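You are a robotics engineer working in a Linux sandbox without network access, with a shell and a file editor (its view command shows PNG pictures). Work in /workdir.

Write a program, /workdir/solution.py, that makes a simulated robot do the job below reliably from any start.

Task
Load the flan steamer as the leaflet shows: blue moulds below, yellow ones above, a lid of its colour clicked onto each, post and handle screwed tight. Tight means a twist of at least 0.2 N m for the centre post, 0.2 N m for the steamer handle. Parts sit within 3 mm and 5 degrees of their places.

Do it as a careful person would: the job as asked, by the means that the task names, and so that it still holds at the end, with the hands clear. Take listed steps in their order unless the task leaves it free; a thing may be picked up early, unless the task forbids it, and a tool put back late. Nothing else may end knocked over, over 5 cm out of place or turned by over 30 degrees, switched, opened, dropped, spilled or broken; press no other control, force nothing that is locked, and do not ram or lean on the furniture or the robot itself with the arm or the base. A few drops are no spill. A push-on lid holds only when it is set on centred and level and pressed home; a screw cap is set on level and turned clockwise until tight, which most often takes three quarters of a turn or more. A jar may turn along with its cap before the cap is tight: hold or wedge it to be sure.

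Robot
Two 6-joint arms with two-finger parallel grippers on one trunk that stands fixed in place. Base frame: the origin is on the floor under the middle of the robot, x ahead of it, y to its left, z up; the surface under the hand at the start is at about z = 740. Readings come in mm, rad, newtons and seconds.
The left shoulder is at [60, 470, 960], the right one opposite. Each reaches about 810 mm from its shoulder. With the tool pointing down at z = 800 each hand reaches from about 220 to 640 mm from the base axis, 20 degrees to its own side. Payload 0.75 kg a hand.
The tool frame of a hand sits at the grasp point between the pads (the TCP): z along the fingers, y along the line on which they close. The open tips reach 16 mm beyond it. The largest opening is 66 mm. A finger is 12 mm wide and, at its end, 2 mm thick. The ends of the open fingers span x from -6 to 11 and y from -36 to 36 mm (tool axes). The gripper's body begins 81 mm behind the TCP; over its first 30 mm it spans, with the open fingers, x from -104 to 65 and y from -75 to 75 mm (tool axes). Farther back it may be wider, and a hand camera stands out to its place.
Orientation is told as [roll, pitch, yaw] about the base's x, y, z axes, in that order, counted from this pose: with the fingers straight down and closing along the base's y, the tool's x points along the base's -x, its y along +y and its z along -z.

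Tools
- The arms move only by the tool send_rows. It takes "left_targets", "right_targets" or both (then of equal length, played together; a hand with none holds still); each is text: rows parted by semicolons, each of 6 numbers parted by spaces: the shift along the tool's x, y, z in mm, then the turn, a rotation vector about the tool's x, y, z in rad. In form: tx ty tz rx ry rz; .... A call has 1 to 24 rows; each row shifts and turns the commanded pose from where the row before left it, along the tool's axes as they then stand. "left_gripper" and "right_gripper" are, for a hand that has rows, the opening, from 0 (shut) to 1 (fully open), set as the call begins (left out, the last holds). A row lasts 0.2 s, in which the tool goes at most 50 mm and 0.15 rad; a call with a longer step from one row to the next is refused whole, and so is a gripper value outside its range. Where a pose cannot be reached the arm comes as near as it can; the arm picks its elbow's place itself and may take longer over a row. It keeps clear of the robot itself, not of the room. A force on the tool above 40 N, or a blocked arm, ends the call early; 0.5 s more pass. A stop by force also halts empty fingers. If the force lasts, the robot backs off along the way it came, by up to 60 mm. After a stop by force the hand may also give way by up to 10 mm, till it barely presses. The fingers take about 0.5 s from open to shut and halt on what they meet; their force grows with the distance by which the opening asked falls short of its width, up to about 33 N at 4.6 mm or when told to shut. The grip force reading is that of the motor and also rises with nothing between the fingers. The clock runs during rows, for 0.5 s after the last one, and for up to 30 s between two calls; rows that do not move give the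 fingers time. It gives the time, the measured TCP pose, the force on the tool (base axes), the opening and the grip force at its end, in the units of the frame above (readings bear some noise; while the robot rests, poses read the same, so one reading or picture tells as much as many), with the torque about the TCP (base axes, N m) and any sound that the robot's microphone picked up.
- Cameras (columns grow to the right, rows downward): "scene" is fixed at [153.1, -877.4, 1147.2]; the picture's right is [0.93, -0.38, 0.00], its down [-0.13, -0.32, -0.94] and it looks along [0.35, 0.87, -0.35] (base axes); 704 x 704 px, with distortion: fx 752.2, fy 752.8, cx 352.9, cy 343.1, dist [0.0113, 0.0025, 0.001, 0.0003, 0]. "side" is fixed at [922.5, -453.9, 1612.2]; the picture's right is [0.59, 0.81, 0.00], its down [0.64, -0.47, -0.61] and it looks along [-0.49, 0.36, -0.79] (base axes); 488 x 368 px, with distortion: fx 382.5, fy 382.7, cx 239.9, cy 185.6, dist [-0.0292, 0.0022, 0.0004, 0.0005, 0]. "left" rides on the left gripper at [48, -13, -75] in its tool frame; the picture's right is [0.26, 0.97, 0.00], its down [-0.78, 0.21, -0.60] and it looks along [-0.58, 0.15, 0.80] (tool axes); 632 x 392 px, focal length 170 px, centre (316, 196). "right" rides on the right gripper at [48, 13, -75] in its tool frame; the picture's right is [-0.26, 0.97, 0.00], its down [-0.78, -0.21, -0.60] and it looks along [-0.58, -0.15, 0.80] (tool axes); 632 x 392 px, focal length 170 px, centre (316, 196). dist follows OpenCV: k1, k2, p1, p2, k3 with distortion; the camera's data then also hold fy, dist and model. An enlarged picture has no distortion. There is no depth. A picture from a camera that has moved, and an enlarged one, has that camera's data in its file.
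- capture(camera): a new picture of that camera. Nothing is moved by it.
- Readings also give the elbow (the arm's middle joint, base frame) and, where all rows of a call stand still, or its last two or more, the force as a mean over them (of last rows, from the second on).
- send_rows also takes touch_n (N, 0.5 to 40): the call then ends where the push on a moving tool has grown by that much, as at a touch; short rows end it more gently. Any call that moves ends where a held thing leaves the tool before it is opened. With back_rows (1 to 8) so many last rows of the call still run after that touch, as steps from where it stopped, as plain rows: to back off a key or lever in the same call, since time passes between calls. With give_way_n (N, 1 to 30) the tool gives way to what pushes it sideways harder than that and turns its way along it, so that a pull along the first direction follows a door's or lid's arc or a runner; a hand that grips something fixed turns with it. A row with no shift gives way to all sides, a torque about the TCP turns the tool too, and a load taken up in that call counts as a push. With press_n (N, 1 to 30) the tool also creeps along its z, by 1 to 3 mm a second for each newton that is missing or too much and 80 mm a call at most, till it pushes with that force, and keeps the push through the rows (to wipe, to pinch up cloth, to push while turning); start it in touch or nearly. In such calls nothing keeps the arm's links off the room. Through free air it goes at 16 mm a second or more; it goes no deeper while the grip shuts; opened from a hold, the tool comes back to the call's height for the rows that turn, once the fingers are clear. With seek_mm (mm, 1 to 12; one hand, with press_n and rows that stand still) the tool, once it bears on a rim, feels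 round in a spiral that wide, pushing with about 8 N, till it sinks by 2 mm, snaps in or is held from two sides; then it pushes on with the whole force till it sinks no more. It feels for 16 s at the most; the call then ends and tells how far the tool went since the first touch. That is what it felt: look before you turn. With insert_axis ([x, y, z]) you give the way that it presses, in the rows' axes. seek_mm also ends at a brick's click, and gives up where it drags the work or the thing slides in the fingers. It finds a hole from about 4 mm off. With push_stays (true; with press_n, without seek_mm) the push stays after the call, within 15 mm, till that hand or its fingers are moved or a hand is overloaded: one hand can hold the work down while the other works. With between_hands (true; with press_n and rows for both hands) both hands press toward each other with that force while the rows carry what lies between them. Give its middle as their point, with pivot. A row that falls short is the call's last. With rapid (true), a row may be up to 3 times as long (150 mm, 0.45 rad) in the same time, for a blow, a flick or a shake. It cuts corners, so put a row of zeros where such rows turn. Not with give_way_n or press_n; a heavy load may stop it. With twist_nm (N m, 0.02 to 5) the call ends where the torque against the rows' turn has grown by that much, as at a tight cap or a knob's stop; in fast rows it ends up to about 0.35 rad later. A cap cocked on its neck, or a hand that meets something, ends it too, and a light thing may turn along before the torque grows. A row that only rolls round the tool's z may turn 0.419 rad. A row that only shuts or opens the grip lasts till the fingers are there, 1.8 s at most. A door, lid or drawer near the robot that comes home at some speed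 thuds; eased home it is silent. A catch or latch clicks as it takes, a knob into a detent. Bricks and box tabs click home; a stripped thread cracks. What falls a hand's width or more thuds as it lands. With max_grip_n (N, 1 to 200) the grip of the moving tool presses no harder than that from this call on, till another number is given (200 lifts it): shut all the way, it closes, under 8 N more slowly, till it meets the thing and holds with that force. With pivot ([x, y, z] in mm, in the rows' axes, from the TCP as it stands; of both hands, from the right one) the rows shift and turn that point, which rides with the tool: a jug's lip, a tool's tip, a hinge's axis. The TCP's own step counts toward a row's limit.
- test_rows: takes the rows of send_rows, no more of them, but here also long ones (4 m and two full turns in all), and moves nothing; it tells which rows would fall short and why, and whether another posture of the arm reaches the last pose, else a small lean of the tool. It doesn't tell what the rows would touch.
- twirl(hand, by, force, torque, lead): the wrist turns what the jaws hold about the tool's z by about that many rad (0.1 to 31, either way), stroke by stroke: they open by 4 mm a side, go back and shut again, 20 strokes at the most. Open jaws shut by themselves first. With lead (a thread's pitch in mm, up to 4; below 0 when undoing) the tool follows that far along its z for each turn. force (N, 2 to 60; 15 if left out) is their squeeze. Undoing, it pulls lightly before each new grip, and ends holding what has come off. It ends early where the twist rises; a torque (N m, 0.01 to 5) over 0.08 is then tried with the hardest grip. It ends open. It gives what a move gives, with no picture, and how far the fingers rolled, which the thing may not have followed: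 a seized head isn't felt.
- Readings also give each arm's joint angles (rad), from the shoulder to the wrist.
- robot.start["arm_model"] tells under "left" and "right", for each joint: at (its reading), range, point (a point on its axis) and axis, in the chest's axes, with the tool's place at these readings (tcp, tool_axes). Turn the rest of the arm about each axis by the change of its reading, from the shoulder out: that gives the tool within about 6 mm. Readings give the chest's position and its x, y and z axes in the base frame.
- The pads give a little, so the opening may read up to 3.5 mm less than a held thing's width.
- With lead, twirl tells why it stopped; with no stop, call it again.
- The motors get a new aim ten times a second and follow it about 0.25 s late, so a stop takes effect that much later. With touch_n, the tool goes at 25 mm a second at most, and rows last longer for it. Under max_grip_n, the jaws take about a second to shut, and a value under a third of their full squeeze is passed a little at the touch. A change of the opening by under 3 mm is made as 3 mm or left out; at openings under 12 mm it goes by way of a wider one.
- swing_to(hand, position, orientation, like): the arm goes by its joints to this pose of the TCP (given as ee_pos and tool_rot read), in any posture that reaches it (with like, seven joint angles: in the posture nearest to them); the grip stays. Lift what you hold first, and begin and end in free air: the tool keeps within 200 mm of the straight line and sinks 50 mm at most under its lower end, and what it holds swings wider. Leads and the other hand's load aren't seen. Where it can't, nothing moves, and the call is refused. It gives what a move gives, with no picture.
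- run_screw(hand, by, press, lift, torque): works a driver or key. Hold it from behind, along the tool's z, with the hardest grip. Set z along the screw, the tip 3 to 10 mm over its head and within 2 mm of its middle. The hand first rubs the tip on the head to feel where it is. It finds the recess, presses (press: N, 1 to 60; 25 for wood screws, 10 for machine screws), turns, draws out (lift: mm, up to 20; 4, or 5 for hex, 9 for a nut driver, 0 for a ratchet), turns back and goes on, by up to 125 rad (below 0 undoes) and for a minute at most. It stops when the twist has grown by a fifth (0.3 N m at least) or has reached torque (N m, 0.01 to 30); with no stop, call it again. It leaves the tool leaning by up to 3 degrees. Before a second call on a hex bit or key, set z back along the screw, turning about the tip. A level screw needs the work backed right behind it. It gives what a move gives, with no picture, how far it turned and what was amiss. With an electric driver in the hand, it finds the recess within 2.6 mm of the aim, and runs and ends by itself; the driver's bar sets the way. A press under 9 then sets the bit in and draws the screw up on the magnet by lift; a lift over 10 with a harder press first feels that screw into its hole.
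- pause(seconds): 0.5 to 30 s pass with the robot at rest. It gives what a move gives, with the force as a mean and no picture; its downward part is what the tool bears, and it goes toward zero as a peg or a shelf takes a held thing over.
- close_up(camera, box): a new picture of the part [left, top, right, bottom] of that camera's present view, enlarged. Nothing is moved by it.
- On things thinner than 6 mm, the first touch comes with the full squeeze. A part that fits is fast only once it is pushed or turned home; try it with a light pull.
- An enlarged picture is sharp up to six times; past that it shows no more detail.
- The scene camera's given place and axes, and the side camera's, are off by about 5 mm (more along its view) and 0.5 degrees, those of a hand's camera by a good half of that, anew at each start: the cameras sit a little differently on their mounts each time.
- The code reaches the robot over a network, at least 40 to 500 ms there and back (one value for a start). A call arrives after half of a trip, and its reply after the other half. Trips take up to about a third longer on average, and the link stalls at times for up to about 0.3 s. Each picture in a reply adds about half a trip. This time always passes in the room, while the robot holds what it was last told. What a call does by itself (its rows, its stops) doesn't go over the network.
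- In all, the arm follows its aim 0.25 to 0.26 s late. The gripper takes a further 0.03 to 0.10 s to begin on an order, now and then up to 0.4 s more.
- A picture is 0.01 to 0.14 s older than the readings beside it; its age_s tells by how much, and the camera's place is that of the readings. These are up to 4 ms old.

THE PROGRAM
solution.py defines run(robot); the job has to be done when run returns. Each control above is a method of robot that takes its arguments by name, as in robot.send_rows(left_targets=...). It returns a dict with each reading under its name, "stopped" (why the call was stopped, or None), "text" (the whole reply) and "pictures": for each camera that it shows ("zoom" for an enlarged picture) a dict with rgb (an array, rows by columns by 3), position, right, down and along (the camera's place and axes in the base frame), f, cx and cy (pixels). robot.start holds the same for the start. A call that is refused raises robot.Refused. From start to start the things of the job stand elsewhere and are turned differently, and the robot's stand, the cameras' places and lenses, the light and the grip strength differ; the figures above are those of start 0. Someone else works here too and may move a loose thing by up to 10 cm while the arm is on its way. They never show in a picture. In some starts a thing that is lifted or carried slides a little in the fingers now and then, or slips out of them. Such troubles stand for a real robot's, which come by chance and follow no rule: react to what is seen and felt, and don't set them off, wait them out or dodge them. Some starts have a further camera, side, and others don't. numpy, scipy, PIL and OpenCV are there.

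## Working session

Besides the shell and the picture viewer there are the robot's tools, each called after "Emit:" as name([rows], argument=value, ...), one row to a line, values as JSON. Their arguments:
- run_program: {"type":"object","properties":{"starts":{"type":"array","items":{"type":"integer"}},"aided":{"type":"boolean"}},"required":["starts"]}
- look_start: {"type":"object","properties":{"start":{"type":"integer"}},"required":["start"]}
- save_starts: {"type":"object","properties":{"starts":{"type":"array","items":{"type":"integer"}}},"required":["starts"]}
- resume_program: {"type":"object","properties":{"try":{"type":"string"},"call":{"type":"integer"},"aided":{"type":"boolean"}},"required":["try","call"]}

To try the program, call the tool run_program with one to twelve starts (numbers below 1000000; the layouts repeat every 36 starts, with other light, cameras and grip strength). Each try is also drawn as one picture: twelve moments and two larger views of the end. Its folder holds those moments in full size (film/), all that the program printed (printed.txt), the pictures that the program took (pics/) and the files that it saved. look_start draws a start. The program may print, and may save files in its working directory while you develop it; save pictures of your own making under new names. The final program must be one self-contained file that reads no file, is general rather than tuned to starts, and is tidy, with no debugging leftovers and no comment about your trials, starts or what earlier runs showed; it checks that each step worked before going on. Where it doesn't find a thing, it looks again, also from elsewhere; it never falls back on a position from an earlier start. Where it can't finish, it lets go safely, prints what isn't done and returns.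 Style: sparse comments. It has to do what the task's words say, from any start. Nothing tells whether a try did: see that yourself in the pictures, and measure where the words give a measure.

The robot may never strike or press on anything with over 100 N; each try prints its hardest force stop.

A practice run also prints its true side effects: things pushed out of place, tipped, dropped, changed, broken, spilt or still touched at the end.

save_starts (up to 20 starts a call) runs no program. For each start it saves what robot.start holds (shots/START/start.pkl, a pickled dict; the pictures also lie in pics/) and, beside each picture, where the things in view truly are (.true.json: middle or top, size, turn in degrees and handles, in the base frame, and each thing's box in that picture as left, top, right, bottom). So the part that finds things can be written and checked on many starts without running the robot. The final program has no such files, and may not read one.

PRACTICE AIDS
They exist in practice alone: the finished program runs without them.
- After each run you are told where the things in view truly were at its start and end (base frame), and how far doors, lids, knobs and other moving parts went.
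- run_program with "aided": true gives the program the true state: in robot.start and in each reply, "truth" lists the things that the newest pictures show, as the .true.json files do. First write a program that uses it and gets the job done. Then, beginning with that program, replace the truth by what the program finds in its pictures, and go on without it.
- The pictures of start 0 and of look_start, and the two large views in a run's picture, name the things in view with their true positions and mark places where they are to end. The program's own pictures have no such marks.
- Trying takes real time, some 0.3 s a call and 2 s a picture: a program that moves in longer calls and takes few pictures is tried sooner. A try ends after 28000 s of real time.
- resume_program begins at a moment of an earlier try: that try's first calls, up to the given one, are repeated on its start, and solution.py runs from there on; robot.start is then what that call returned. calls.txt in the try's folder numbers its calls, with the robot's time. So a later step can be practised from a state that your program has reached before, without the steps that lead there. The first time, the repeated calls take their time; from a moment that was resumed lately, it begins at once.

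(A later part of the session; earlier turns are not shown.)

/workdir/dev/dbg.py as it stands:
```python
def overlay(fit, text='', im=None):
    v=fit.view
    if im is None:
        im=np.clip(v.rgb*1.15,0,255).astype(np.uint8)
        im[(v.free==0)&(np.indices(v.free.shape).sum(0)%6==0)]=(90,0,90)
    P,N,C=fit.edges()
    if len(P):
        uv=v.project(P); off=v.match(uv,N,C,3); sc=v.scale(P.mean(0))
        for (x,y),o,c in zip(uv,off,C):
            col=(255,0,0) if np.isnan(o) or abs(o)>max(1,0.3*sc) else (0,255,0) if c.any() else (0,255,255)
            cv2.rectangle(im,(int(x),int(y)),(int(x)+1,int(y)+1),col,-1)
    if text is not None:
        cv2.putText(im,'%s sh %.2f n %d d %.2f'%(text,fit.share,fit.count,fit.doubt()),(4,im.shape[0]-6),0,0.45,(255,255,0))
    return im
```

Emit:
run_program(starts=[1,9], aided=true)

```text
start 1: the program ran to its end; ended at 90 s after 130 calls; force stops 0; side effects: none; picture: runs/018_start1/film.png
truly, at the start (base frame, mm): steamer pan middle [440.0, 180.0, 764.0], turned -90.0 degrees; flan rack middle [522.0, 440.0, 750.0], turned -97.0 degrees; flan mould middle [296.0, 280.0, 762.0], turned -69.0 degrees; flan mould middle [356.0, -102.0, 762.0], turned -91.0 degrees; flan mould middle [320.0, 514.0, 762.0], turned -166.0 degrees; flan rack middle [503.0, -54.0, 750.0], turned -1.0 degrees; flan mould middle [328.0, -7.0, 762.0], turned 21.0 degrees; flan mould middle [345.0, 390.0, 762.0], turned -114.0 degrees; flan mould middle [706.0, -203.0, 762.0], turned -104.0 degrees; flan lid middle [330.0, -225.0, 752.0], turned -30.0 degrees; flan lid middle [329.0, 611.0, 752.0], turned 173.0 degrees; flan lid middle [592.0, -264.0, 752.0], turned 166.0 degrees; centre post middle [606.0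, 244.0, 803.0], turned -60.0 degrees; flan lid middle [535.0, 689.0, 752.0], turned -164.0 degrees; flan lid middle [438.0, -209.0, 752.0], turned -23.0 degrees; flan lid middle [711.0, 480.0, 752.0], turned 67.0 degrees
truly, at the end (base frame, mm): steamer pan middle [440.0, 180.0, 764.0], turned -90.0 degrees; flan rack middle [522.0, 440.0, 750.0], turned -97.0 degrees; flan mould middle [296.0, 280.0, 762.0], turned -69.0 degrees; flan mould middle [356.0, -102.0, 762.0], turned -91.0 degrees; flan mould middle [320.0, 514.0, 762.0], turned -166.0 degrees; flan rack middle [503.0, -54.0, 750.0], turned -1.0 degrees; flan mould middle [328.0, -7.0, 762.0], turned 21.0 degrees; flan mould middle [345.0, 390.0, 762.0], turned -114.0 degrees; flan mould middle [706.0, -203.0, 762.0], turned -104.0 degrees; flan lid middle [330.0, -225.0, 752.0], turned -30.0 degrees; flan lid middle [329.0, 611.0, 752.0], turned 173.0 degrees; flan lid middle [592.0, -264.0, 752.0], turned 166.0 degrees; centre post middle [606.0, 244.0, 803.0], turned -60.0 degrees; flan lid middle [535.0, 689.0, 752.0], turned -164.0 degrees; flan lid middle [438.0, -209.0, 752.0], turned -23.0 degrees; flan lid middle [711.0, 480.0, 752.0], turned 67.0 degrees
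missing []

start 9: the program ran to its end; ended at 120 s after 122 calls; force stops 0; side effects: none; picture: runs/018_start9/film.png
truly, at the start (base frame, mm): steamer pan middle [490.0, 30.0, 764.0], turned -90.0 degrees; flan rack middle [556.0, 279.0, 750.0], turned 112.0 degrees; flan mould middle [347.0, 83.0, 762.0], turned -100.0 degrees; flan mould middle [704.0, -326.0, 762.0], turned -157.0 degrees; flan mould middle [357.0, 395.0, 762.0], turned -179.0 degrees; flan rack middle [544.0, -230.0, 750.0], turned -88.0 degrees; flan mould middle [335.0, -54.0, 762.0], turned -92.0 degrees; flan mould middle [355.0, 200.0, 762.0], turned -73.0 degrees; flan mould middle [387.0, -228.0, 762.0], turned -100.0 degrees; flan lid middle [394.0, -414.0, 752.0], turned -144.0 degrees; flan lid middle [515.0, 494.0, 752.0], turned 106.0 degrees; flan lid middle [685.0, -459.0, 752.0], turned 28.0 degrees; centre post middle [666.0, 100.0, 803.0], turned -95.0 degrees; flan lid middle [413.0, 519.0, 752.0], turned 134.0 degrees; flan lid middle [541.0, -450.0, 752.0], turned 25.0 degrees; flan lid middle [614.0, 463.0, 752.0], turned 161.0 degrees
truly, at the end (base frame, mm): steamer pan middle [490.0, 30.0, 764.0], turned -90.0 degrees; flan rack middle [556.0, 279.0, 750.0], turned 112.0 degrees; flan mould middle [347.0, 83.0, 762.0], turned -100.0 degrees; flan mould middle [704.0, -326.0, 762.0], turned -157.0 degrees; flan mould middle [357.0, 395.0, 762.0], turned -179.0 degrees; flan rack middle [544.0, -230.0, 750.0], turned -88.0 degrees; flan mould middle [335.0, -54.0, 762.0], turned -92.0 degrees; flan mould middle [355.0, 200.0, 762.0], turned -73.0 degrees; flan mould middle [387.0, -228.0, 762.0], turned -100.0 degrees; flan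 lid middle [394.0, -414.0, 752.0], turned -144.0 degrees; flan lid middle [515.0, 494.0, 752.0], turned 106.0 degrees; flan lid middle [685.0, -459.0, 752.0], turned 28.0 degrees; centre post middle [666.0, 100.0, 803.0], turned -95.0 degrees; flan lid middle [413.0, 519.0, 752.0], turned 134.0 degrees; flan lid middle [541.0, -450.0, 752.0], turned 25.0 degrees; flan lid middle [614.0, 463.0, 752.0], turned 161.0 degrees
missing []
```

```bash
cd /workdir/dev; ls -la; wc -l *.py; cat build.py; cat hooks.py; cat s1.py
```

```text
total 284
drwxr-xr-x 2 agent agent  4096 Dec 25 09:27 .
drwxr-xr-x 7 agent agent  4096 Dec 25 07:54 ..
-rw-r--r-- 1 agent agent   883 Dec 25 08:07 an3.py
-rw-r--r-- 1 agent agent 31241 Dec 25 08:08 an3b.pkl
-rw-r--r-- 1 agent agent  2943 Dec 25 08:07 an3b.py
-rw-r--r-- 1 agent agent   770 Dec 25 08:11 an4.py
-rw-r--r-- 1 agent agent   711 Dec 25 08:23 b1.py
-rw-r--r-- 1 agent agent  2416 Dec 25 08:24 b2.py
-rw-r--r-- 1 agent agent  1612 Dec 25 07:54 base0.py
-rw-r--r-- 1 agent agent   618 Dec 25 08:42 build.py
-rw-r--r-- 1 agent agent  2412 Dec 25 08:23 bundle.py
-rw-r--r-- 1 agent agent   689 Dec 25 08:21 dbg.py
-rw-r--r-- 1 agent agent   694 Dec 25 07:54 e1.py
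-rw-r--r-- 1 agent agent  1355 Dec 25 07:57 e2.py
-rw-r--r-- 1 agent agent  1073 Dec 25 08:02 e3.py
-rw-r--r-- 1 agent agent  1596 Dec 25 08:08 e4.py
-rw-r--r-- 1 agent agent  1510 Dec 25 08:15 e5.py
-rw-r--r-- 1 agent agent  2593 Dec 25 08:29 f1.py
-rw-r--r-- 1 agent agent  2944 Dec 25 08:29 f2.py
-rw-r--r-- 1 agent agent  1563 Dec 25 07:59 geo1.py
-rw-r--r-- 1 agent agent  1964 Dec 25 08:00 geo2.py
-rw-r--r-- 1 agent agent  1543 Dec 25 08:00 geo3.py
-rw-r--r-- 1 agent agent   997 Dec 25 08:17 geo4.py
-rw-r--r-- 1 agent agent  2426 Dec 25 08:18 geo5.py
-rw-r--r-- 1 agent agent  1864 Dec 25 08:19 geo5b.py
-rw-r--r-- 1 agent agent   682 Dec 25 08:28 hb.py
-rw-r--r-- 1 agent agent  4918 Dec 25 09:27 hooks.py
-rw-r--r-- 1 agent agent  1228 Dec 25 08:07 kin.py
-rw-r--r-- 1 agent agent   912 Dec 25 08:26 layouts.py
-rw-r--r-- 1 agent agent   683 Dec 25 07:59 mont.py
-rw-r--r-- 1 agent agent  6362 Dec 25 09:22 old_p3.py
-rw-r--r-- 1 agent agent 21006 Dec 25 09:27 p1_vision.py
-rw-r--r-- 1 agent agent 14764 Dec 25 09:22 p2_arm.py
-rw-r--r-- 1 agent agent 19086 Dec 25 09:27 p3_task.py
-rw-r--r-- 1 agent agent  1147 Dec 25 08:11 plot.py
-rw-r--r-- 1 agent agent  1488 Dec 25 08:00 rackposes.pkl
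-rw-r--r-- 1 agent agent   613 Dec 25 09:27 s1.py
-rw-r--r-- 1 agent agent  1860 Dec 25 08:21 t1.py
-rw-r--r-- 1 agent agent  1028 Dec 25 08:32 t2.py
-rw-r--r-- 1 agent agent  1336 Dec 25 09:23 t3.py
-rw-r--r-- 1 agent agent  1595 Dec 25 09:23 t4.py
-rw-r--r-- 1 agent agent  4298 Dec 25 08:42 x1.py
-rw-r--r-- 1 agent agent  1207 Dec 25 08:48 x2.py
-rw-r--r-- 1 agent agent  1769 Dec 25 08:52 x3.py
-rw-r--r-- 1 agent agent  1144 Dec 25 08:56 x4.py
-rw-r--r-- 1 agent agent  1640 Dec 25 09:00 x5.py
-rw-r--r-- 1 agent agent  1073 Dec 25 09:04 x6.py
-rw-r--r-- 1 agent agent  1192 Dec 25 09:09 x7.py
-rw-r--r-- 1 agent agent  2573 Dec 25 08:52 xlib.py
    14 an3.py
    54 an3b.py
    12 an4.py
     5 b1.py
    19 b2.py
    30 base0.py
    10 build.py
    36 bundle.py
    14 dbg.py
    18 e1.py
    30 e2.py
    18 e3.py
    27 e4.py
    19 e5.py
    41 f1.py
    42 f2.py
    30 geo1.py
    37 geo2.py
    28 geo3.py
    20 geo4.py
    39 geo5.py
    27 geo5b.py
    11 hb.py
   113 hooks.py
    26 kin.py
    13 layouts.py
    14 mont.py
   142 old_p3.py
   404 p1_vision.py
   285 p2_arm.py
   354 p3_task.py
    17 plot.py
     8 s1.py
    23 t1.py
    18 t2.py
    17 t3.py
    25 t4.py
    67 x1.py
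    19 x2.py
    29 x3.py
    20 x4.py
    25 x5.py
    17 x6.py
    22 x7.py
    40 xlib.py
  2279 total
import sys,re
final='final' in sys.argv; extra=[a for a in sys.argv[1:] if a.endswith('.py')]
rd=lambda f:open('/workdir/dev/'+f).read()
s=rd('p1_vision.py')+rd('p2_arm.py')+rd('p3_task.py')
if final: s=''.join(l for l in s.splitlines(True) if not l.rstrip().endswith('#D'))
else: s+='\n\n'+rd('dbg.py')+rd('hooks.py')+''.join('\n\n'+rd(e) for e in extra)
for a in sys.argv[1:]:
    if a.endswith('.pkl'):
        import base64,zlib; s+='\nSTATE = %r\n'%base64.b64encode(zlib.compress(open(a,'rb').read()))
compile(s,'solution.py','exec'); open('/workdir/solution.py','w').write(s); print(len(s.splitlines()),'lines')


import pickle, time
from PIL import Image
np.set_printoptions(linewidth=220, suppress=True, precision=1)
LOG = open("log.txt", "w")
COUNT = [0]


def log(*a, level=1):
    print(*[round(float(v), 2) if isinstance(v, (float, np.floating)) else v for v in a], file=LOG, flush=True)


def show(name, *fits):
    COUNT[0] += 1
    im = None
    for f in fits:
        im = overlay(f, None, im)
    cv2.putText(im, "%d %s " % (COUNT[0], name) + " ".join("%.2f/%d" % (f.share, f.count) for f in fits), (4, im.shape[0] - 6), 0, 0.5, (255, 255, 0))
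    Image.fromarray(im).save("v%03d.jpg" % COUNT[0], quality=88)
    log("  v%03d" % COUNT[0], name, *["| %s lean %.1f yaw %.1f sh %.2f n %d" % (f.pose[:3, 3], lean_of(f.pose) / DEG, yaw_of(f.pose) / DEG, f.share, f.count) for f in fits])


def snap(robot, name, centre, size=160, camera="scene"):
    p = robot.start["pictures"][camera]
    d = np.array(centre) - p["position"]
    z = d @ p["along"]
    u, v, h = p["cx"] + p["f"] * (d @ p["right"]) / z, p["cy"] + p["f"] * (d @ p["down"]) / z, p["f"] * size / z / 2
    r = robot.close_up(camera=camera, box=[int(u - h), int(v - h), int(u - h) + int(2 * h), int(v - h) + int(2 * h)])
    COUNT[0] += 1
    im = r["pictures"]["zoom"]["rgb"].copy()
    cv2.putText(im, "%d %s" % (COUNT[0], name), (4, 16), 0, 0.6, (255, 255, 0))
    Image.fromarray(im).save("s%03d.jpg" % COUNT[0], quality=88)
    return r


RECORDS = []


def record(arm, r):
    extra = [l for l in r["text"].split("\n") if not l.startswith(("left_", "right_", "time", "chest", "left joints", "right joints", "truth"))]
    if extra and hasattr(arm, "aim"):
        log("  TEXT", r["time"], extra, [k for k in r if not k.startswith(("left", "right", "time", "chest")) and k not in ("text", "stopped", "pictures", "truth")])
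    if hasattr(arm, "aim"):
        RECORDS.append((arm.name, r["time"], arm.q, arm.aim.copy(), arm.jacobian(arm.q, arm.fk(arm.q)[:3, 3]), r[arm.name + "_wrist_force"], r[arm.name + "_ft_torque"]))
        pickle.dump(RECORDS, open("records.pkl", "wb"))


class Counted:
    def __init__(self, robot, calls=0):
        self.inner, self.start, self.Refused, self.calls, self.spent = robot, robot.start, robot.Refused, calls, {}

    def __getattr__(self, name):
        def call(**kw):
            t = time.time()
            r = getattr(self.inner, name)(**kw)
            self.calls += 1
            s = self.spent.setdefault(name, [0, 0]); s[0] += 1; s[1] += round(time.time() - t, 2)
            return r
        return call


def plain(x, seen):
    """Object graph -> picklable data that names its classes."""
    if isinstance(x, Kind):
        return ("kind", x.name)
    if isinstance(x, Shape):
        return ("shape", [k.name for k in ALL_KINDS() if k.shape is x][0])
    if isinstance(x, Counted):
        return ("robot",)
    if type(x).__name__ in ("Job", "Bench", "Arm", "Thing", "Seat"):
        if id(x) not in seen:
            seen[id(x)] = None
            seen[id(x)] = (type(x).__name__, {k: plain(v, seen) for k, v in vars(x).items() if k != "reply"})
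        return ("obj", id(x))
    if isinstance(x, (list, tuple)):
        return ("seq", [plain(v, seen) for v in x])
    if isinstance(x, dict):
        return ("dict", [(plain(k, seen), plain(v, seen)) for k, v in x.items()])
    return ("val", x)


def ALL_KINDS():
    return [v for v in globals().values() if isinstance(v, Kind)] + [*MOULD_KINDS.values(), *LID_KINDS.values()]


def mark(job, name):
    seen = {}
    root = plain(job, seen)
    start = dict(job.robot.start); start["pictures"] = {k: dict(v, rgb=v["rgb"].shape) for k, v in start["pictures"].items()}
    pickle.dump((root, seen, start, job.robot.calls, COUNT[0]), open("state%d.pkl" % job.robot.calls, "wb"))
    log("MARK", name, "call", job.robot.calls, "t", job.left.reply["time"] if job.left.reply["time"] > job.right.reply["time"] else job.right.reply["time"], {k: (v[0], round(v[1])) for k, v in job.robot.spent.items()})


def restore(robot):
    import base64, zlib
    root, seen, start, calls, COUNT[0] = pickle.loads(zlib.decompress(base64.b64decode(STATE)))
    start["pictures"] = {k: dict(v, rgb=np.zeros(v["rgb"], np.uint8)) for k, v in start["pictures"].items()}
    robot = Counted(robot, calls); robot.start = start
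    made = {i: object.__new__(globals()[c]) for i, (c, _) in seen.items()}
    def build(x):
        t = x[0]
        if t in ("kind", "shape"):
            k = [k for k in ALL_KINDS() if k.name == x[1]][0]
            return k if t == "kind" else k.shape
        return robot if t == "robot" else made[x[1]] if t == "obj" else [build(v) for v in x[1]] if t == "seq" else {build(k): build(v) for k, v in x[1]} if t == "dict" else x[1]
    for i, (c, d) in seen.items():
        vars(made[i]).update({k: build(v) for k, v in d.items()})
    job = build(root)
    r = robot.pause(seconds=0.5)
    for a in job.arms:
        a.take(r)
    return job
def compare(job):
    T=[t for t in job.robot.start.get('truth',[])]
    for t in job.things:
        c=apply(t.pose,[0,0,t.shape.height/2]); u=min(T,key=lambda u:apart(u['centre'],c)) if T else None
        log('THING',t.kind.name,t.at,'yaw %.1f'%(yaw_of(t.pose)/DEG),*( (u['name'],c-u['centre'],'%.1f'%(wrap(yaw_of(t.pose)-(u['yaw']+90)*DEG,120*DEG)/DEG) if t.kind in (RACK_KIND,PAN_KIND) else '') if u and apart(u['centre'],c)<45 else ()))
def run(robot):
    robot=Counted(robot); job=Bench(robot); job.survey(); compare(job); mark(job,'survey')
    print('missing',[k.name for k in KINDS if job.missing(k)])
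```

```bash
cd /workdir/dev; cat p1_vision.py
```

```text
"""Loads the flan steamer: racks, moulds, lids, centre post and handle. Lengths in mm, angles in rad."""
import cv2
import numpy as np

UP = np.array([0.0, 0.0, 1.0])
TABLE = 740.0
DEG = np.pi / 180


# ---------------------------------------------------------------- geometry

def rot(vector):
    return cv2.Rodrigues(np.asarray(vector, float))[0]


def rotvec(R):
    skew = np.array([R[2, 1] - R[1, 2], R[0, 2] - R[2, 0], R[1, 0] - R[0, 1]]) / 2
    sine, cosine = np.linalg.norm(skew), (np.trace(R) - 1) / 2
    if sine < 1e-6:
        return skew if cosine > 0 else cv2.Rodrigues(np.ascontiguousarray(R))[0].ravel()
    return skew / sine * np.arctan2(sine, cosine)


def frame(position=(0, 0, 0), R=np.eye(3)):
    T = np.eye(4)
    T[:3, :3], T[:3, 3] = R, position
    return T


def upright(position, yaw=0.0):
    return frame(position, rot([0, 0, yaw]))


def inv(T):
    return frame(-T[:3, :3].T @ T[:3, 3], T[:3, :3].T)


def apply(T, points):
    return np.asarray(points, float) @ T[:3, :3].T + T[:3, 3]


def nudged(T, step):
    return frame(T[:3, 3] + step[:3], rot(step[3:]) @ T[:3, :3])


def difference(A, B):
    return np.r_[A[:3, 3] - B[:3, 3], rotvec(A[:3, :3] @ B[:3, :3].T)]


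def raised(T, height):
    return frame(T[:3, 3] + height * UP, T[:3, :3])


def orthonormal(M):
    u, _, v = np.linalg.svd(np.asarray(M, float))
    return u @ v


def polar(radius, angle, z=0.0):
    return np.array([radius * np.cos(angle), radius * np.sin(angle), z])


def wrap(angle, period=2 * np.pi):
    return (angle + period / 2) % period - period / 2


def yaw_of(T):
    return np.arctan2(T[1, 0] - T[0, 1], T[0, 0] + T[1, 1])


def lean_of(T):
    return np.arccos(np.clip(T[2, 2], -1, 1))


def apart(a, b):
    return float(np.hypot(a[0] - b[0], a[1] - b[1]))


# ---------------------------------------------------------------- shapes of the parts

# Look of each material: log(R/G), log(B/G), and darkness.
LOOKS = {"table": (0.33, -0.30, 0), "blue": (-0.62, 0.55, 0), "yellow": (0.22, -1.35, 0), "red": (0.95, -0.1, 0),
         "cream": (0.07, -0.12, 0), "steel": (0.04, -0.05, 0), "dark": (0.03, -0.03, -1.1),
         "cocoa": (0.32, -0.28, 0), "custard": (0.11, -0.45, 0), "mirror": (0.2, -0.2, 0)}
MATERIALS = list(LOOKS)
LOOK = np.array(list(LOOKS.values()))
MIRROR = MATERIALS.index("mirror")


class Shape:
    """Turned solids; a profile lists r, z, material, r, z, material, ..., r, z."""

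    def __init__(self, *profiles):
        faces = []
        for centre, p in profiles:
            faces += [(*centre[:2], p[i], p[i + 1], p[i + 3], p[i + 4], MATERIALS.index(p[i + 2]))
                      for i in range(0, len(p) - 2, 3)]
        self.faces = np.array(faces, float)
        circles = np.unique(np.r_[self.faces[:, [0, 1, 2, 3]], self.faces[:, [0, 1, 4, 5]]], axis=0)
        self.circles = circles[circles[:, 2] > 0]
        self.radius = (np.hypot(self.circles[:, 0], self.circles[:, 1]) + self.circles[:, 2]).max()
        self.height = self.faces[:, [3, 5]].max()
        self.outline = np.array([polar(r, a, z) for x, y, r, z in self.circles if x == y == 0
                                 for a in np.linspace(0, 2 * np.pi, 24 if r > 40 else 12, endpoint=False)])

    def cast(self, eye, rays):
        """Distance to the first face that each ray meets, and its material."""
        cx, cy, r0, z0, r1, z1, material = self.faces.T
        dx, dy, dz = rays.T[:, :, None]
        ox, oy, flat = eye[0] - cx, eye[1] - cy, z0 == z1
        slope = (r1 - r0) / np.where(flat, 1, z1 - z0)
        re = r0 + slope * (eye[2] - z0)
        with np.errstate(all="ignore"):
            a = dx * dx + dy * dy - (slope * dz) ** 2
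            b = ox * dx + oy * dy - re * slope * dz
            root = np.sqrt(b * b - a * (ox * ox + oy * oy - re * re))
            t = (z0 - eye[2]) / dz
            r = np.hypot(ox + t * dx, oy + t * dy)
            best = np.where(flat & (t > 0) & ((r - r0) * (r - r1) <= 0), t, np.inf)
            for t in ((-b - root) / a, (-b + root) / a):
                z = eye[2] + t * dz
                best = np.where(~flat & (t > 0) & ((z - z0) * (z - z1) <= 0) & (t < best), t, best)
        return best.min(1), material[best.argmin(1)].astype(int)

    def contours(self, eye, spacing):
        """Points and tangents on all circles and on the outlines of all cones."""
        points, tangents = [], []
        for cx, cy, r, z in self.circles:
            a = np.linspace(0, 2 * np.pi, int(np.clip(2 * np.pi * r / spacing, 10, 130)), endpoint=False)
            points.append(np.c_[cx + r * np.cos(a), cy + r * np.sin(a), np.full(len(a), z)])
            tangents.append(np.c_[-np.sin(a), np.cos(a), 0 * a])
        for cx, cy, r0, z0, r1, z1, _ in self.faces:
            if z1 - z0 < 2 * spacing:
                continue
            cosine = (r0 + (r1 - r0) / (z1 - z0) * (eye[2] - z0)) / max(apart(eye, (cx, cy)), 1e-6)
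            if abs(cosine) < 1:
                for a in np.arctan2(eye[1] - cy, eye[0] - cx) + np.arccos(cosine) * np.array([-1, 1]):
                    low, high = polar(r0, a, z0) + [cx, cy, 0], polar(r1, a, z1) + [cx, cy, 0]
                    n = int((z1 - z0) / spacing)
                    points.append(low + (np.arange(n)[:, None] + 0.5) / n * (high - low))
                    tangents.append(np.tile((high - low) / np.linalg.norm(high - low), (n, 1)))
        return np.concatenate(points), np.concatenate(tangents)


AXIS = (0, 0)
RING_RADIUS, PLATE, HUB = 54.0, 3.0, 20.0
BOSS, POST_HEAD, STUD, MOULD_HEIGHT = 18.0, 68.0, 31.0, 45.0
RINGS = [polar(RING_RADIUS, a * DEG, PLATE) for a in (0, 120, 240)]
HOLES = [polar(r, (a + b) * DEG, PLATE) for a in (60, 180, 300)
         for r, b in ((35, 0), (52, 0), (69, 0), (69, 13), (69, -13))]
PAN = Shape((AXIS, (88, 0, "red", 97, 6, "red", 97, 23, "red", 96, 24, "red", 91.7, 24, "red", 91, 6, "cream",
                    24, 6, "mirror", 22, BOSS, "steel", 4, BOSS, "mirror", 4, 47.8, "mirror", 3, 49, "steel", 0, 49)))
RACK = Shape((AXIS, (82, 0.8, "mirror", 82, PLATE, "steel", 11, PLATE, "steel", 11, HUB, "steel", 0, HUB)),
             *[(c, (27.8, PLATE, "steel", 27.8, 9.5, "steel", 25, 9.5, "steel", 24.3, PLATE)) for c in RINGS],
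             *[(c, (3.9, PLATE + 0.05, "dark", 0, PLATE + 0.05)) for c in HOLES])
MOULDS = {colour: Shape((AXIS, (0, 0, colour, 21, 0, colour, 22.6, 2, colour, 27.6, 42.4, "mirror", 28, 42.4, "mirror",
                                28, MOULD_HEIGHT, "steel", 26.4, MOULD_HEIGHT, filling, 25.5, 36, filling, 0, 36)))
          for colour, filling in (("blue", "cocoa"), ("yellow", "custard"))}
LIDS = {colour: Shape((AXIS, (0, 0, colour, 31.3, 0, colour, 31.3, 5.8, colour, 30.4, 8.6, colour, 7, 10.5, "dark",
                              8.5, 22.5, "dark", 6.6, 24.9, "dark", 0, 24.9))) for colour in ("blue", "yellow")}
POST = Shape((AXIS, (9, 0, "mirror", 9, 51, "mirror", 15, 52.5, "mirror", 15, 67, "steel", 14.2, POST_HEAD, "steel",
                     4, POST_HEAD, "mirror", 4, 97.8, "mirror", 3, 99, "steel", 0, 99)))
HANDLE = Shape((AXIS, (9, 0, "mirror", 9, 49.5, "dark", 9.5, 49.5, "dark", 17.9, 56.3, "dark", 17.9, 70, "dark",
                       12.4, 75, "dark", 0, 76)))
STAND = Shape(*[((x, 0), (30, 0, "table", 30, 14, "table", 4, 14, "mirror", 4, 28, "steel", 0, 28)) for x in (0, 81)])


# ---------------------------------------------------------------- pictures

WORK_AREA = np.array([[255, -520], [820, 760]])
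HUES = {"red": lambda red, blue, light: (red + blue > 0.25) & (red > 0.4),
        "blue": lambda red, blue, light: red - blue < -0.02,
        "yellow": lambda red, blue, light: red + blue < -0.17,
        "grey": lambda red, blue, light: (np.abs(red - blue - 0.15) < 0.17) & (light > -0.45),
        "dark": lambda red, blue, light: (np.abs(red - blue - 0.25) < 0.3) & (light < -0.45),
        "rim": lambda red, blue, light: light - cv2.GaussianBlur(light, (0, 0), 2.5) > 0.07,
        "pine": lambda red, blue, light: (red + blue < -0.05) & (red - blue > 0.45) & (light > 0)}


class View:
    """One picture with its camera's pose; `hidden` are convex clouds of points that block it."""

    def __init__(self, picture, pose, hidden=()):
        self.pose, self.f = pose, picture["f"]
        self.centre = np.array([picture["cx"], picture["cy"]])
        self.rgb = cv2.GaussianBlur(np.asarray(picture["rgb"], np.float32), (0, 0), 0.6)
        log = np.log(cv2.GaussianBlur(self.rgb, (0, 0), 0.6) + 12)
        self.look = np.dstack([log[..., 0] - log[..., 1], log[..., 2] - log[..., 1], log.max(2)])
        self.size, self.plain = np.array(self.rgb.shape[1::-1]), None
        self.free = np.ones(self.rgb.shape[:2], np.uint8)
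        for cloud in hidden:
            cv2.fillConvexPoly(self.free, cv2.convexHull(self.project(cloud).astype(np.int32)), 0)
        self.free = cv2.erode(self.free, np.ones((9, 9), np.uint8), borderValue=0)

    def project(self, points):
        local = apply(inv(self.pose), points)
        return local[:, :2] / np.maximum(local[:, 2:], 3) * self.f + self.centre

    def rays(self, uv):
        rays = np.c_[(uv - self.centre) / self.f, np.ones(len(uv))] @ self.pose[:3, :3].T
        return rays / np.linalg.norm(rays, axis=1)[:, None]

    def sees(self, points):
        uv = np.clip(self.project(points), 0, self.size - 1).round().astype(int)
        return (self.free[uv[:, 1], uv[:, 0]] > 0) & (apply(inv(self.pose), points)[:, 2] > 15)

    def scale(self, point):
        """Pixels per mm at a point."""
        return self.f / np.linalg.norm(point - self.pose[:3, 3])

    def sample(self, image, points):
        uv = np.clip(self.project(points), 0, self.size - 1).round().astype(int)
        return image[uv[:, 1], uv[:, 0]] * self.sees(points)

    def tinted(self, hue):
        """Which pixels have this hue, with the table's wood as the measure of light and colour cast."""
        if self.plain is None:
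            points = np.c_[np.mgrid[280:680:8, -440:640:8].reshape(2, -1).T, np.full(50 * 135, TABLE)]
            uv = self.project(points[self.sees(points)]).round().astype(int)
            wood = self.look[uv[:, 1], uv[:, 0]]
            wood = wood[np.abs(wood[:, :2] - LOOK[0, :2]).max(1) < 0.2]
            cast = np.median(wood, axis=0) - LOOK[0] if len(wood) > 20 else [0, 0, np.median(self.look[..., 2])]
            self.plain = np.moveaxis(self.look - cast, 2, 0)
        return HUES[hue](*self.plain)

    def blobs(self, hue, radii, height, known):
        """Middles of rings or discs of the hue at this height, other than the known clouds; best first."""
        mask = self.tinted(hue).astype(np.float32)
        for cloud in known:
            if self.sees(cloud).any():
                cv2.fillConvexPoly(mask, cv2.convexHull(self.project(cloud).astype(np.int32)), 0)
        (x0, y0), (x1, y1) = WORK_AREA + [[-120], [120]]
        cells = np.mgrid[x0:x1:3, y0:y1:3]
        points = np.c_[cells.reshape(2, -1).T, np.full(cells[0].size, height)]
        plan = self.sample(mask, points).reshape(cells[0].shape).astype(np.float32)
        r = np.hypot(*np.mgrid[-135:136:3, -135:136:3])
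        inside, outside = (r >= radii[0]) & (r <= radii[1]), (r > radii[1] + 8) & (r < radii[1] + 30)
        score = cv2.GaussianBlur(cv2.filter2D(plan, -1, inside / inside.sum() - outside / outside.sum()), (0, 0), 2)
        peaks = (score >= cv2.dilate(score, np.ones((int(radii[1] / 1.5) | 1,) * 2, np.uint8))) & (score > 0.08)
        points = points[peaks.ravel()][np.argsort(-score[peaks])]
        return points[((points[:, :2] > WORK_AREA[0]) & (points[:, :2] < WORK_AREA[1])).all(1)]

    def cast(self, uv, bodies):
        rays = self.rays(uv)
        depth, material = np.full(len(uv), np.inf), np.zeros(len(uv), int)
        for shape, pose in bodies:
            eye, local = apply(inv(pose), self.pose[:3, 3]), rays @ pose[:3, :3]
            miss = np.linalg.norm(np.cross(local, [0, 0, shape.height / 2] - eye), axis=1)
            near = np.flatnonzero(miss < np.hypot(shape.radius, shape.height / 2))
            if len(near):
                d, m = shape.cast(eye, local[near])
                material[near] = np.where(d < depth[near], m, material[near])
                depth[near] = np.minimum(d, depth[near])
        return depth, material

    def edges(self, bodies, others=()):
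        """The bodies' visible edges: points, normals in the picture, and the change of look across them."""
        points, tangents, eye = [], [], self.pose[:3, 3]
        for shape, pose in bodies:
            p, t = shape.contours(apply(inv(pose), eye), max(4 / self.scale(pose[:3, 3]), 1.2))
            points.append(apply(pose, p))
            tangents.append(t @ pose[:3, :3].T)
        points, tangents = np.concatenate(points), np.concatenate(tangents)
        seen = self.sees(points)
        points, tangents = points[seen], tangents[seen]
        uv = self.project(points)
        normals = (self.project(points + 0.1 * tangents) - uv)[:, ::-1] * [1, -1]
        normals /= np.linalg.norm(normals, axis=1)[:, None] + 1e-9
        depth, material = self.cast(np.r_[uv + 0.35 * normals, uv - 0.35 * normals], [*bodies, *others])
        depth, (outer, inner) = depth.reshape(2, -1), material.reshape(2, -1)
        change = LOOK[outer] - LOOK[inner]
        faint = np.linalg.norm(change, axis=1) < 0.3
        change[faint] = 0
        keep = (np.abs(depth.min(0) - np.linalg.norm(points - eye, axis=1)) < 2 + 4 / self.scale(bodies[0][1][:3, 3]))
        keep &= (outer != inner) & (~faint | (outer == MIRROR) | (inner == MIRROR))
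        return points[keep], normals[keep], change[keep]

    def across(self, image, uv, normals, offsets):
        at = (uv[:, None] + normals[:, None] * offsets[..., None]).astype(np.float32)
        return cv2.remap(image, at[..., 0], at[..., 1], cv2.INTER_LINEAR, borderMode=cv2.BORDER_REPLICATE)

    def responses(self, uv, normals, change, reach):
        """How well the picture matches each edge at whole pixels from -reach to reach; 1 is as expected."""
        look = self.across(self.look, uv, normals, np.arange(-reach - 1.5, reach + 2))
        step = look[:, 3:] - look[:, :-3]
        strength = (change ** 2).sum(1)[:, None]
        signed = np.einsum("ntc,nc->nt", step, change) / np.maximum(strength, 1e-6)
        plain = np.linalg.norm(step, axis=2)
        return np.where(strength > 0, signed + 0.5 * np.tanh(plain / 0.5) * (signed > -0.1), np.tanh(plain / 0.4))

    def match(self, uv, normals, change, reach):
        """Offset of the best match along each normal, nan where there is none."""
        response = self.responses(uv, normals, change, reach + 1)
        mid, t = response[:, 1:-1], np.arange(-reach, reach + 1)
        peak = (mid >= response[:, :-2]) & (mid >= response[:, 2:]) & (mid > 0.25)
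        score = peak * np.sqrt(np.clip(mid, 0, 1.5)) * np.exp(-(t / reach) ** 2)
        offsets = t[score.argmax(1)][:, None] + np.arange(-2, 2.1, 0.5)
        slope = (np.diff(self.across(self.rgb, uv, normals, offsets), axis=1) ** 2).sum(2) + 1e-3
        found = (slope * (offsets[:, 1:] - 0.25)).sum(1) / slope.sum(1)
        return np.where(peak.any(1), found, np.nan)

    def jacobian(self, points, normals, centre):
        """Pixels along each normal per shift, and per turn about the centre."""
        local = apply(inv(self.pose), points)
        slope = np.c_[normals, -(normals * local[:, :2]).sum(1) / local[:, 2]] * (self.f / local[:, 2:])
        slope = slope @ self.pose[:3, :3].T
        return np.c_[slope, np.cross(points - centre, slope)]


class Fit:
    """Where a rigid group of bodies really stands in a view, starting from a guess of its pose.

    `spread` is how far the guess may be off (mm across, mm up, rad of lean, rad of yaw); `search` widens the
    first step by so many mm, `search_yaw` by so many rad."""

    def __init__(self, view, pose, parts, others=(), spread=(5, 3, 0.03, 0.03), search=0.0, search_yaw=0.0):
        self.view, self.pose, self.parts, self.others = view, pose, parts, others
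        self.share, self.count, self.information = 0.0, 0, np.zeros((6, 6))
        self.prior = np.diag(1 / np.array(spread, float)[[0, 0, 1, 2, 2, 3]] ** 2)
        if search:
            self.search(search, search_yaw)
        if search > 15 or search_yaw:
            self.search(5, min(search_yaw, 0.05))
        guess = self.pose
        for reaches in ((2.5, 1.5), (1.0, 0.6, 0.6)):
            self.refine(guess, reaches)

    def edges(self):
        return self.view.edges([(shape, self.pose @ place) for shape, place in self.parts], self.others)

    def search(self, span, turn):
        points, normals, change = self.edges()
        if len(points) < 12:
            return
        some = np.unique(np.linspace(0, len(points) - 1, 260).astype(int))
        points, normals, change = points[some], normals[some], change[some]
        view, centre = self.view, self.pose[:3, 3]
        step = max(span / 16, 1.2 / view.scale(centre), 0.7)
        ticks = np.arange(-round(span / step), round(span / step) + 1) * step
        shifts = np.array([(x, y, 0) for x in ticks for y in ticks if np.hypot(x, y) <= span + step / 2])
        width = max(1.5, 0.75 * step * view.scale(centre))
        look = cv2.GaussianBlur(view.look, (0, 0), width / 2) if width > 1.6 else view.look
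        strength, best = (change ** 2).sum(1), (-np.inf, None)
        for yaw in np.linspace(-turn, turn, 2 * int(np.ceil(turn / 0.035)) + 1):
            R = rot(self.pose[:3, 2] * yaw)
            moved = ((points - centre) @ R.T + centre + shifts[:, None]).reshape(-1, 3)
            uv = view.project(moved).reshape(len(shifts), -1, 2)
            a, b = (cv2.remap(look, (uv + s * width * normals).astype(np.float32), None, cv2.INTER_LINEAR,
                              borderMode=cv2.BORDER_REPLICATE) for s in (1, -1))
            signed = np.clip(np.einsum("snc,nc->sn", a - b, change) / np.maximum(strength, 1e-6), -0.3, 0.8)
            score = np.where(strength > 0, signed, np.minimum(np.linalg.norm(a - b, axis=2), 0.3))
            score = (score * view.sees(moved).reshape(len(shifts), -1)).sum(1)
            if score.max() > best[0]:
                best = score.max(), frame(centre + shifts[score.argmax()], R @ self.pose[:3, :3])
        self.pose = best[1]

    def refine(self, guess, reaches):
        points, normals, change = self.edges()
        self.share, self.count = 0.0, len(points)
        if self.count < 12:
            return
        view, local = self.view, apply(inv(self.pose), points)
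        scale = view.scale(points.mean(0))
        weight = np.where(change.any(1), 1, 0.4) * min(1, 40 / self.count) / 0.35 ** 2
        for reach in reaches:
            reach = int(np.clip(np.ceil(reach * scale), 2, 14))
            uv = view.project(apply(self.pose, local))
            offsets = view.match(uv, normals, change, reach)
            found = ~np.isnan(offsets)
            targets = uv + np.nan_to_num(offsets)[:, None] * normals
            for softness in (reach / 2, reach / 3, max(reach / 5, 0.5)):
                points = apply(self.pose, local)
                error = ((targets - view.project(points)) * normals).sum(1)
                J = view.jacobian(points, normals, self.pose[:3, 3])
                w = weight * found / (1 + (error / softness) ** 2) ** 2
                self.information = J.T * w @ J
                step = np.linalg.solve(self.information + self.prior,
                                       J.T @ (w * error) - self.prior @ difference(self.pose, guess))
                self.pose = nudged(self.pose, step)
        self.share = float(np.average(found & (np.abs(error) < max(1.0, 0.3 * scale)), weights=weight))

    def mismatch(self):
        """The area in which blue or yellow is seen but not expected, or the other way round, over the bodies' own."""
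        view, bodies = self.view, [(shape, self.pose @ place) for shape, place in self.parts]
        uv = view.project(np.concatenate([apply(pose, shape.outline) for shape, pose in bodies]))
        pad = 0.15 * np.ptp(uv, axis=0)
        uv = np.array(np.meshgrid(*np.linspace(uv.min(0) - pad, uv.max(0) + pad, 26).T)).reshape(2, -1).T
        u, v = np.clip(uv, 0, view.size - 1).astype(int).T
        material, free = view.cast(uv, [*bodies, *self.others])[1], view.free[v, u] > 0
        wrong = (view.tinted("blue")[v, u] != (material == MATERIALS.index("blue"))) | (
            view.tinted("yellow")[v, u] != np.isin(material, [MATERIALS.index("yellow"), MATERIALS.index("custard")]))
        return (wrong & free).sum() / max((np.isfinite(view.cast(uv, bodies)[0]) & free).sum(), 1)

    def doubt(self):
        """Standard deviation across, from the picture and the guess together."""
        return float(np.sqrt(np.linalg.eigvalsh(np.linalg.inv(self.information + self.prior)[:2, :2]).max()))

    def good(self, share=0.55, count=25):
        return self.share >= share and self.count >= count


def alone(shape):
    return [(shape, np.eye(4))]
```

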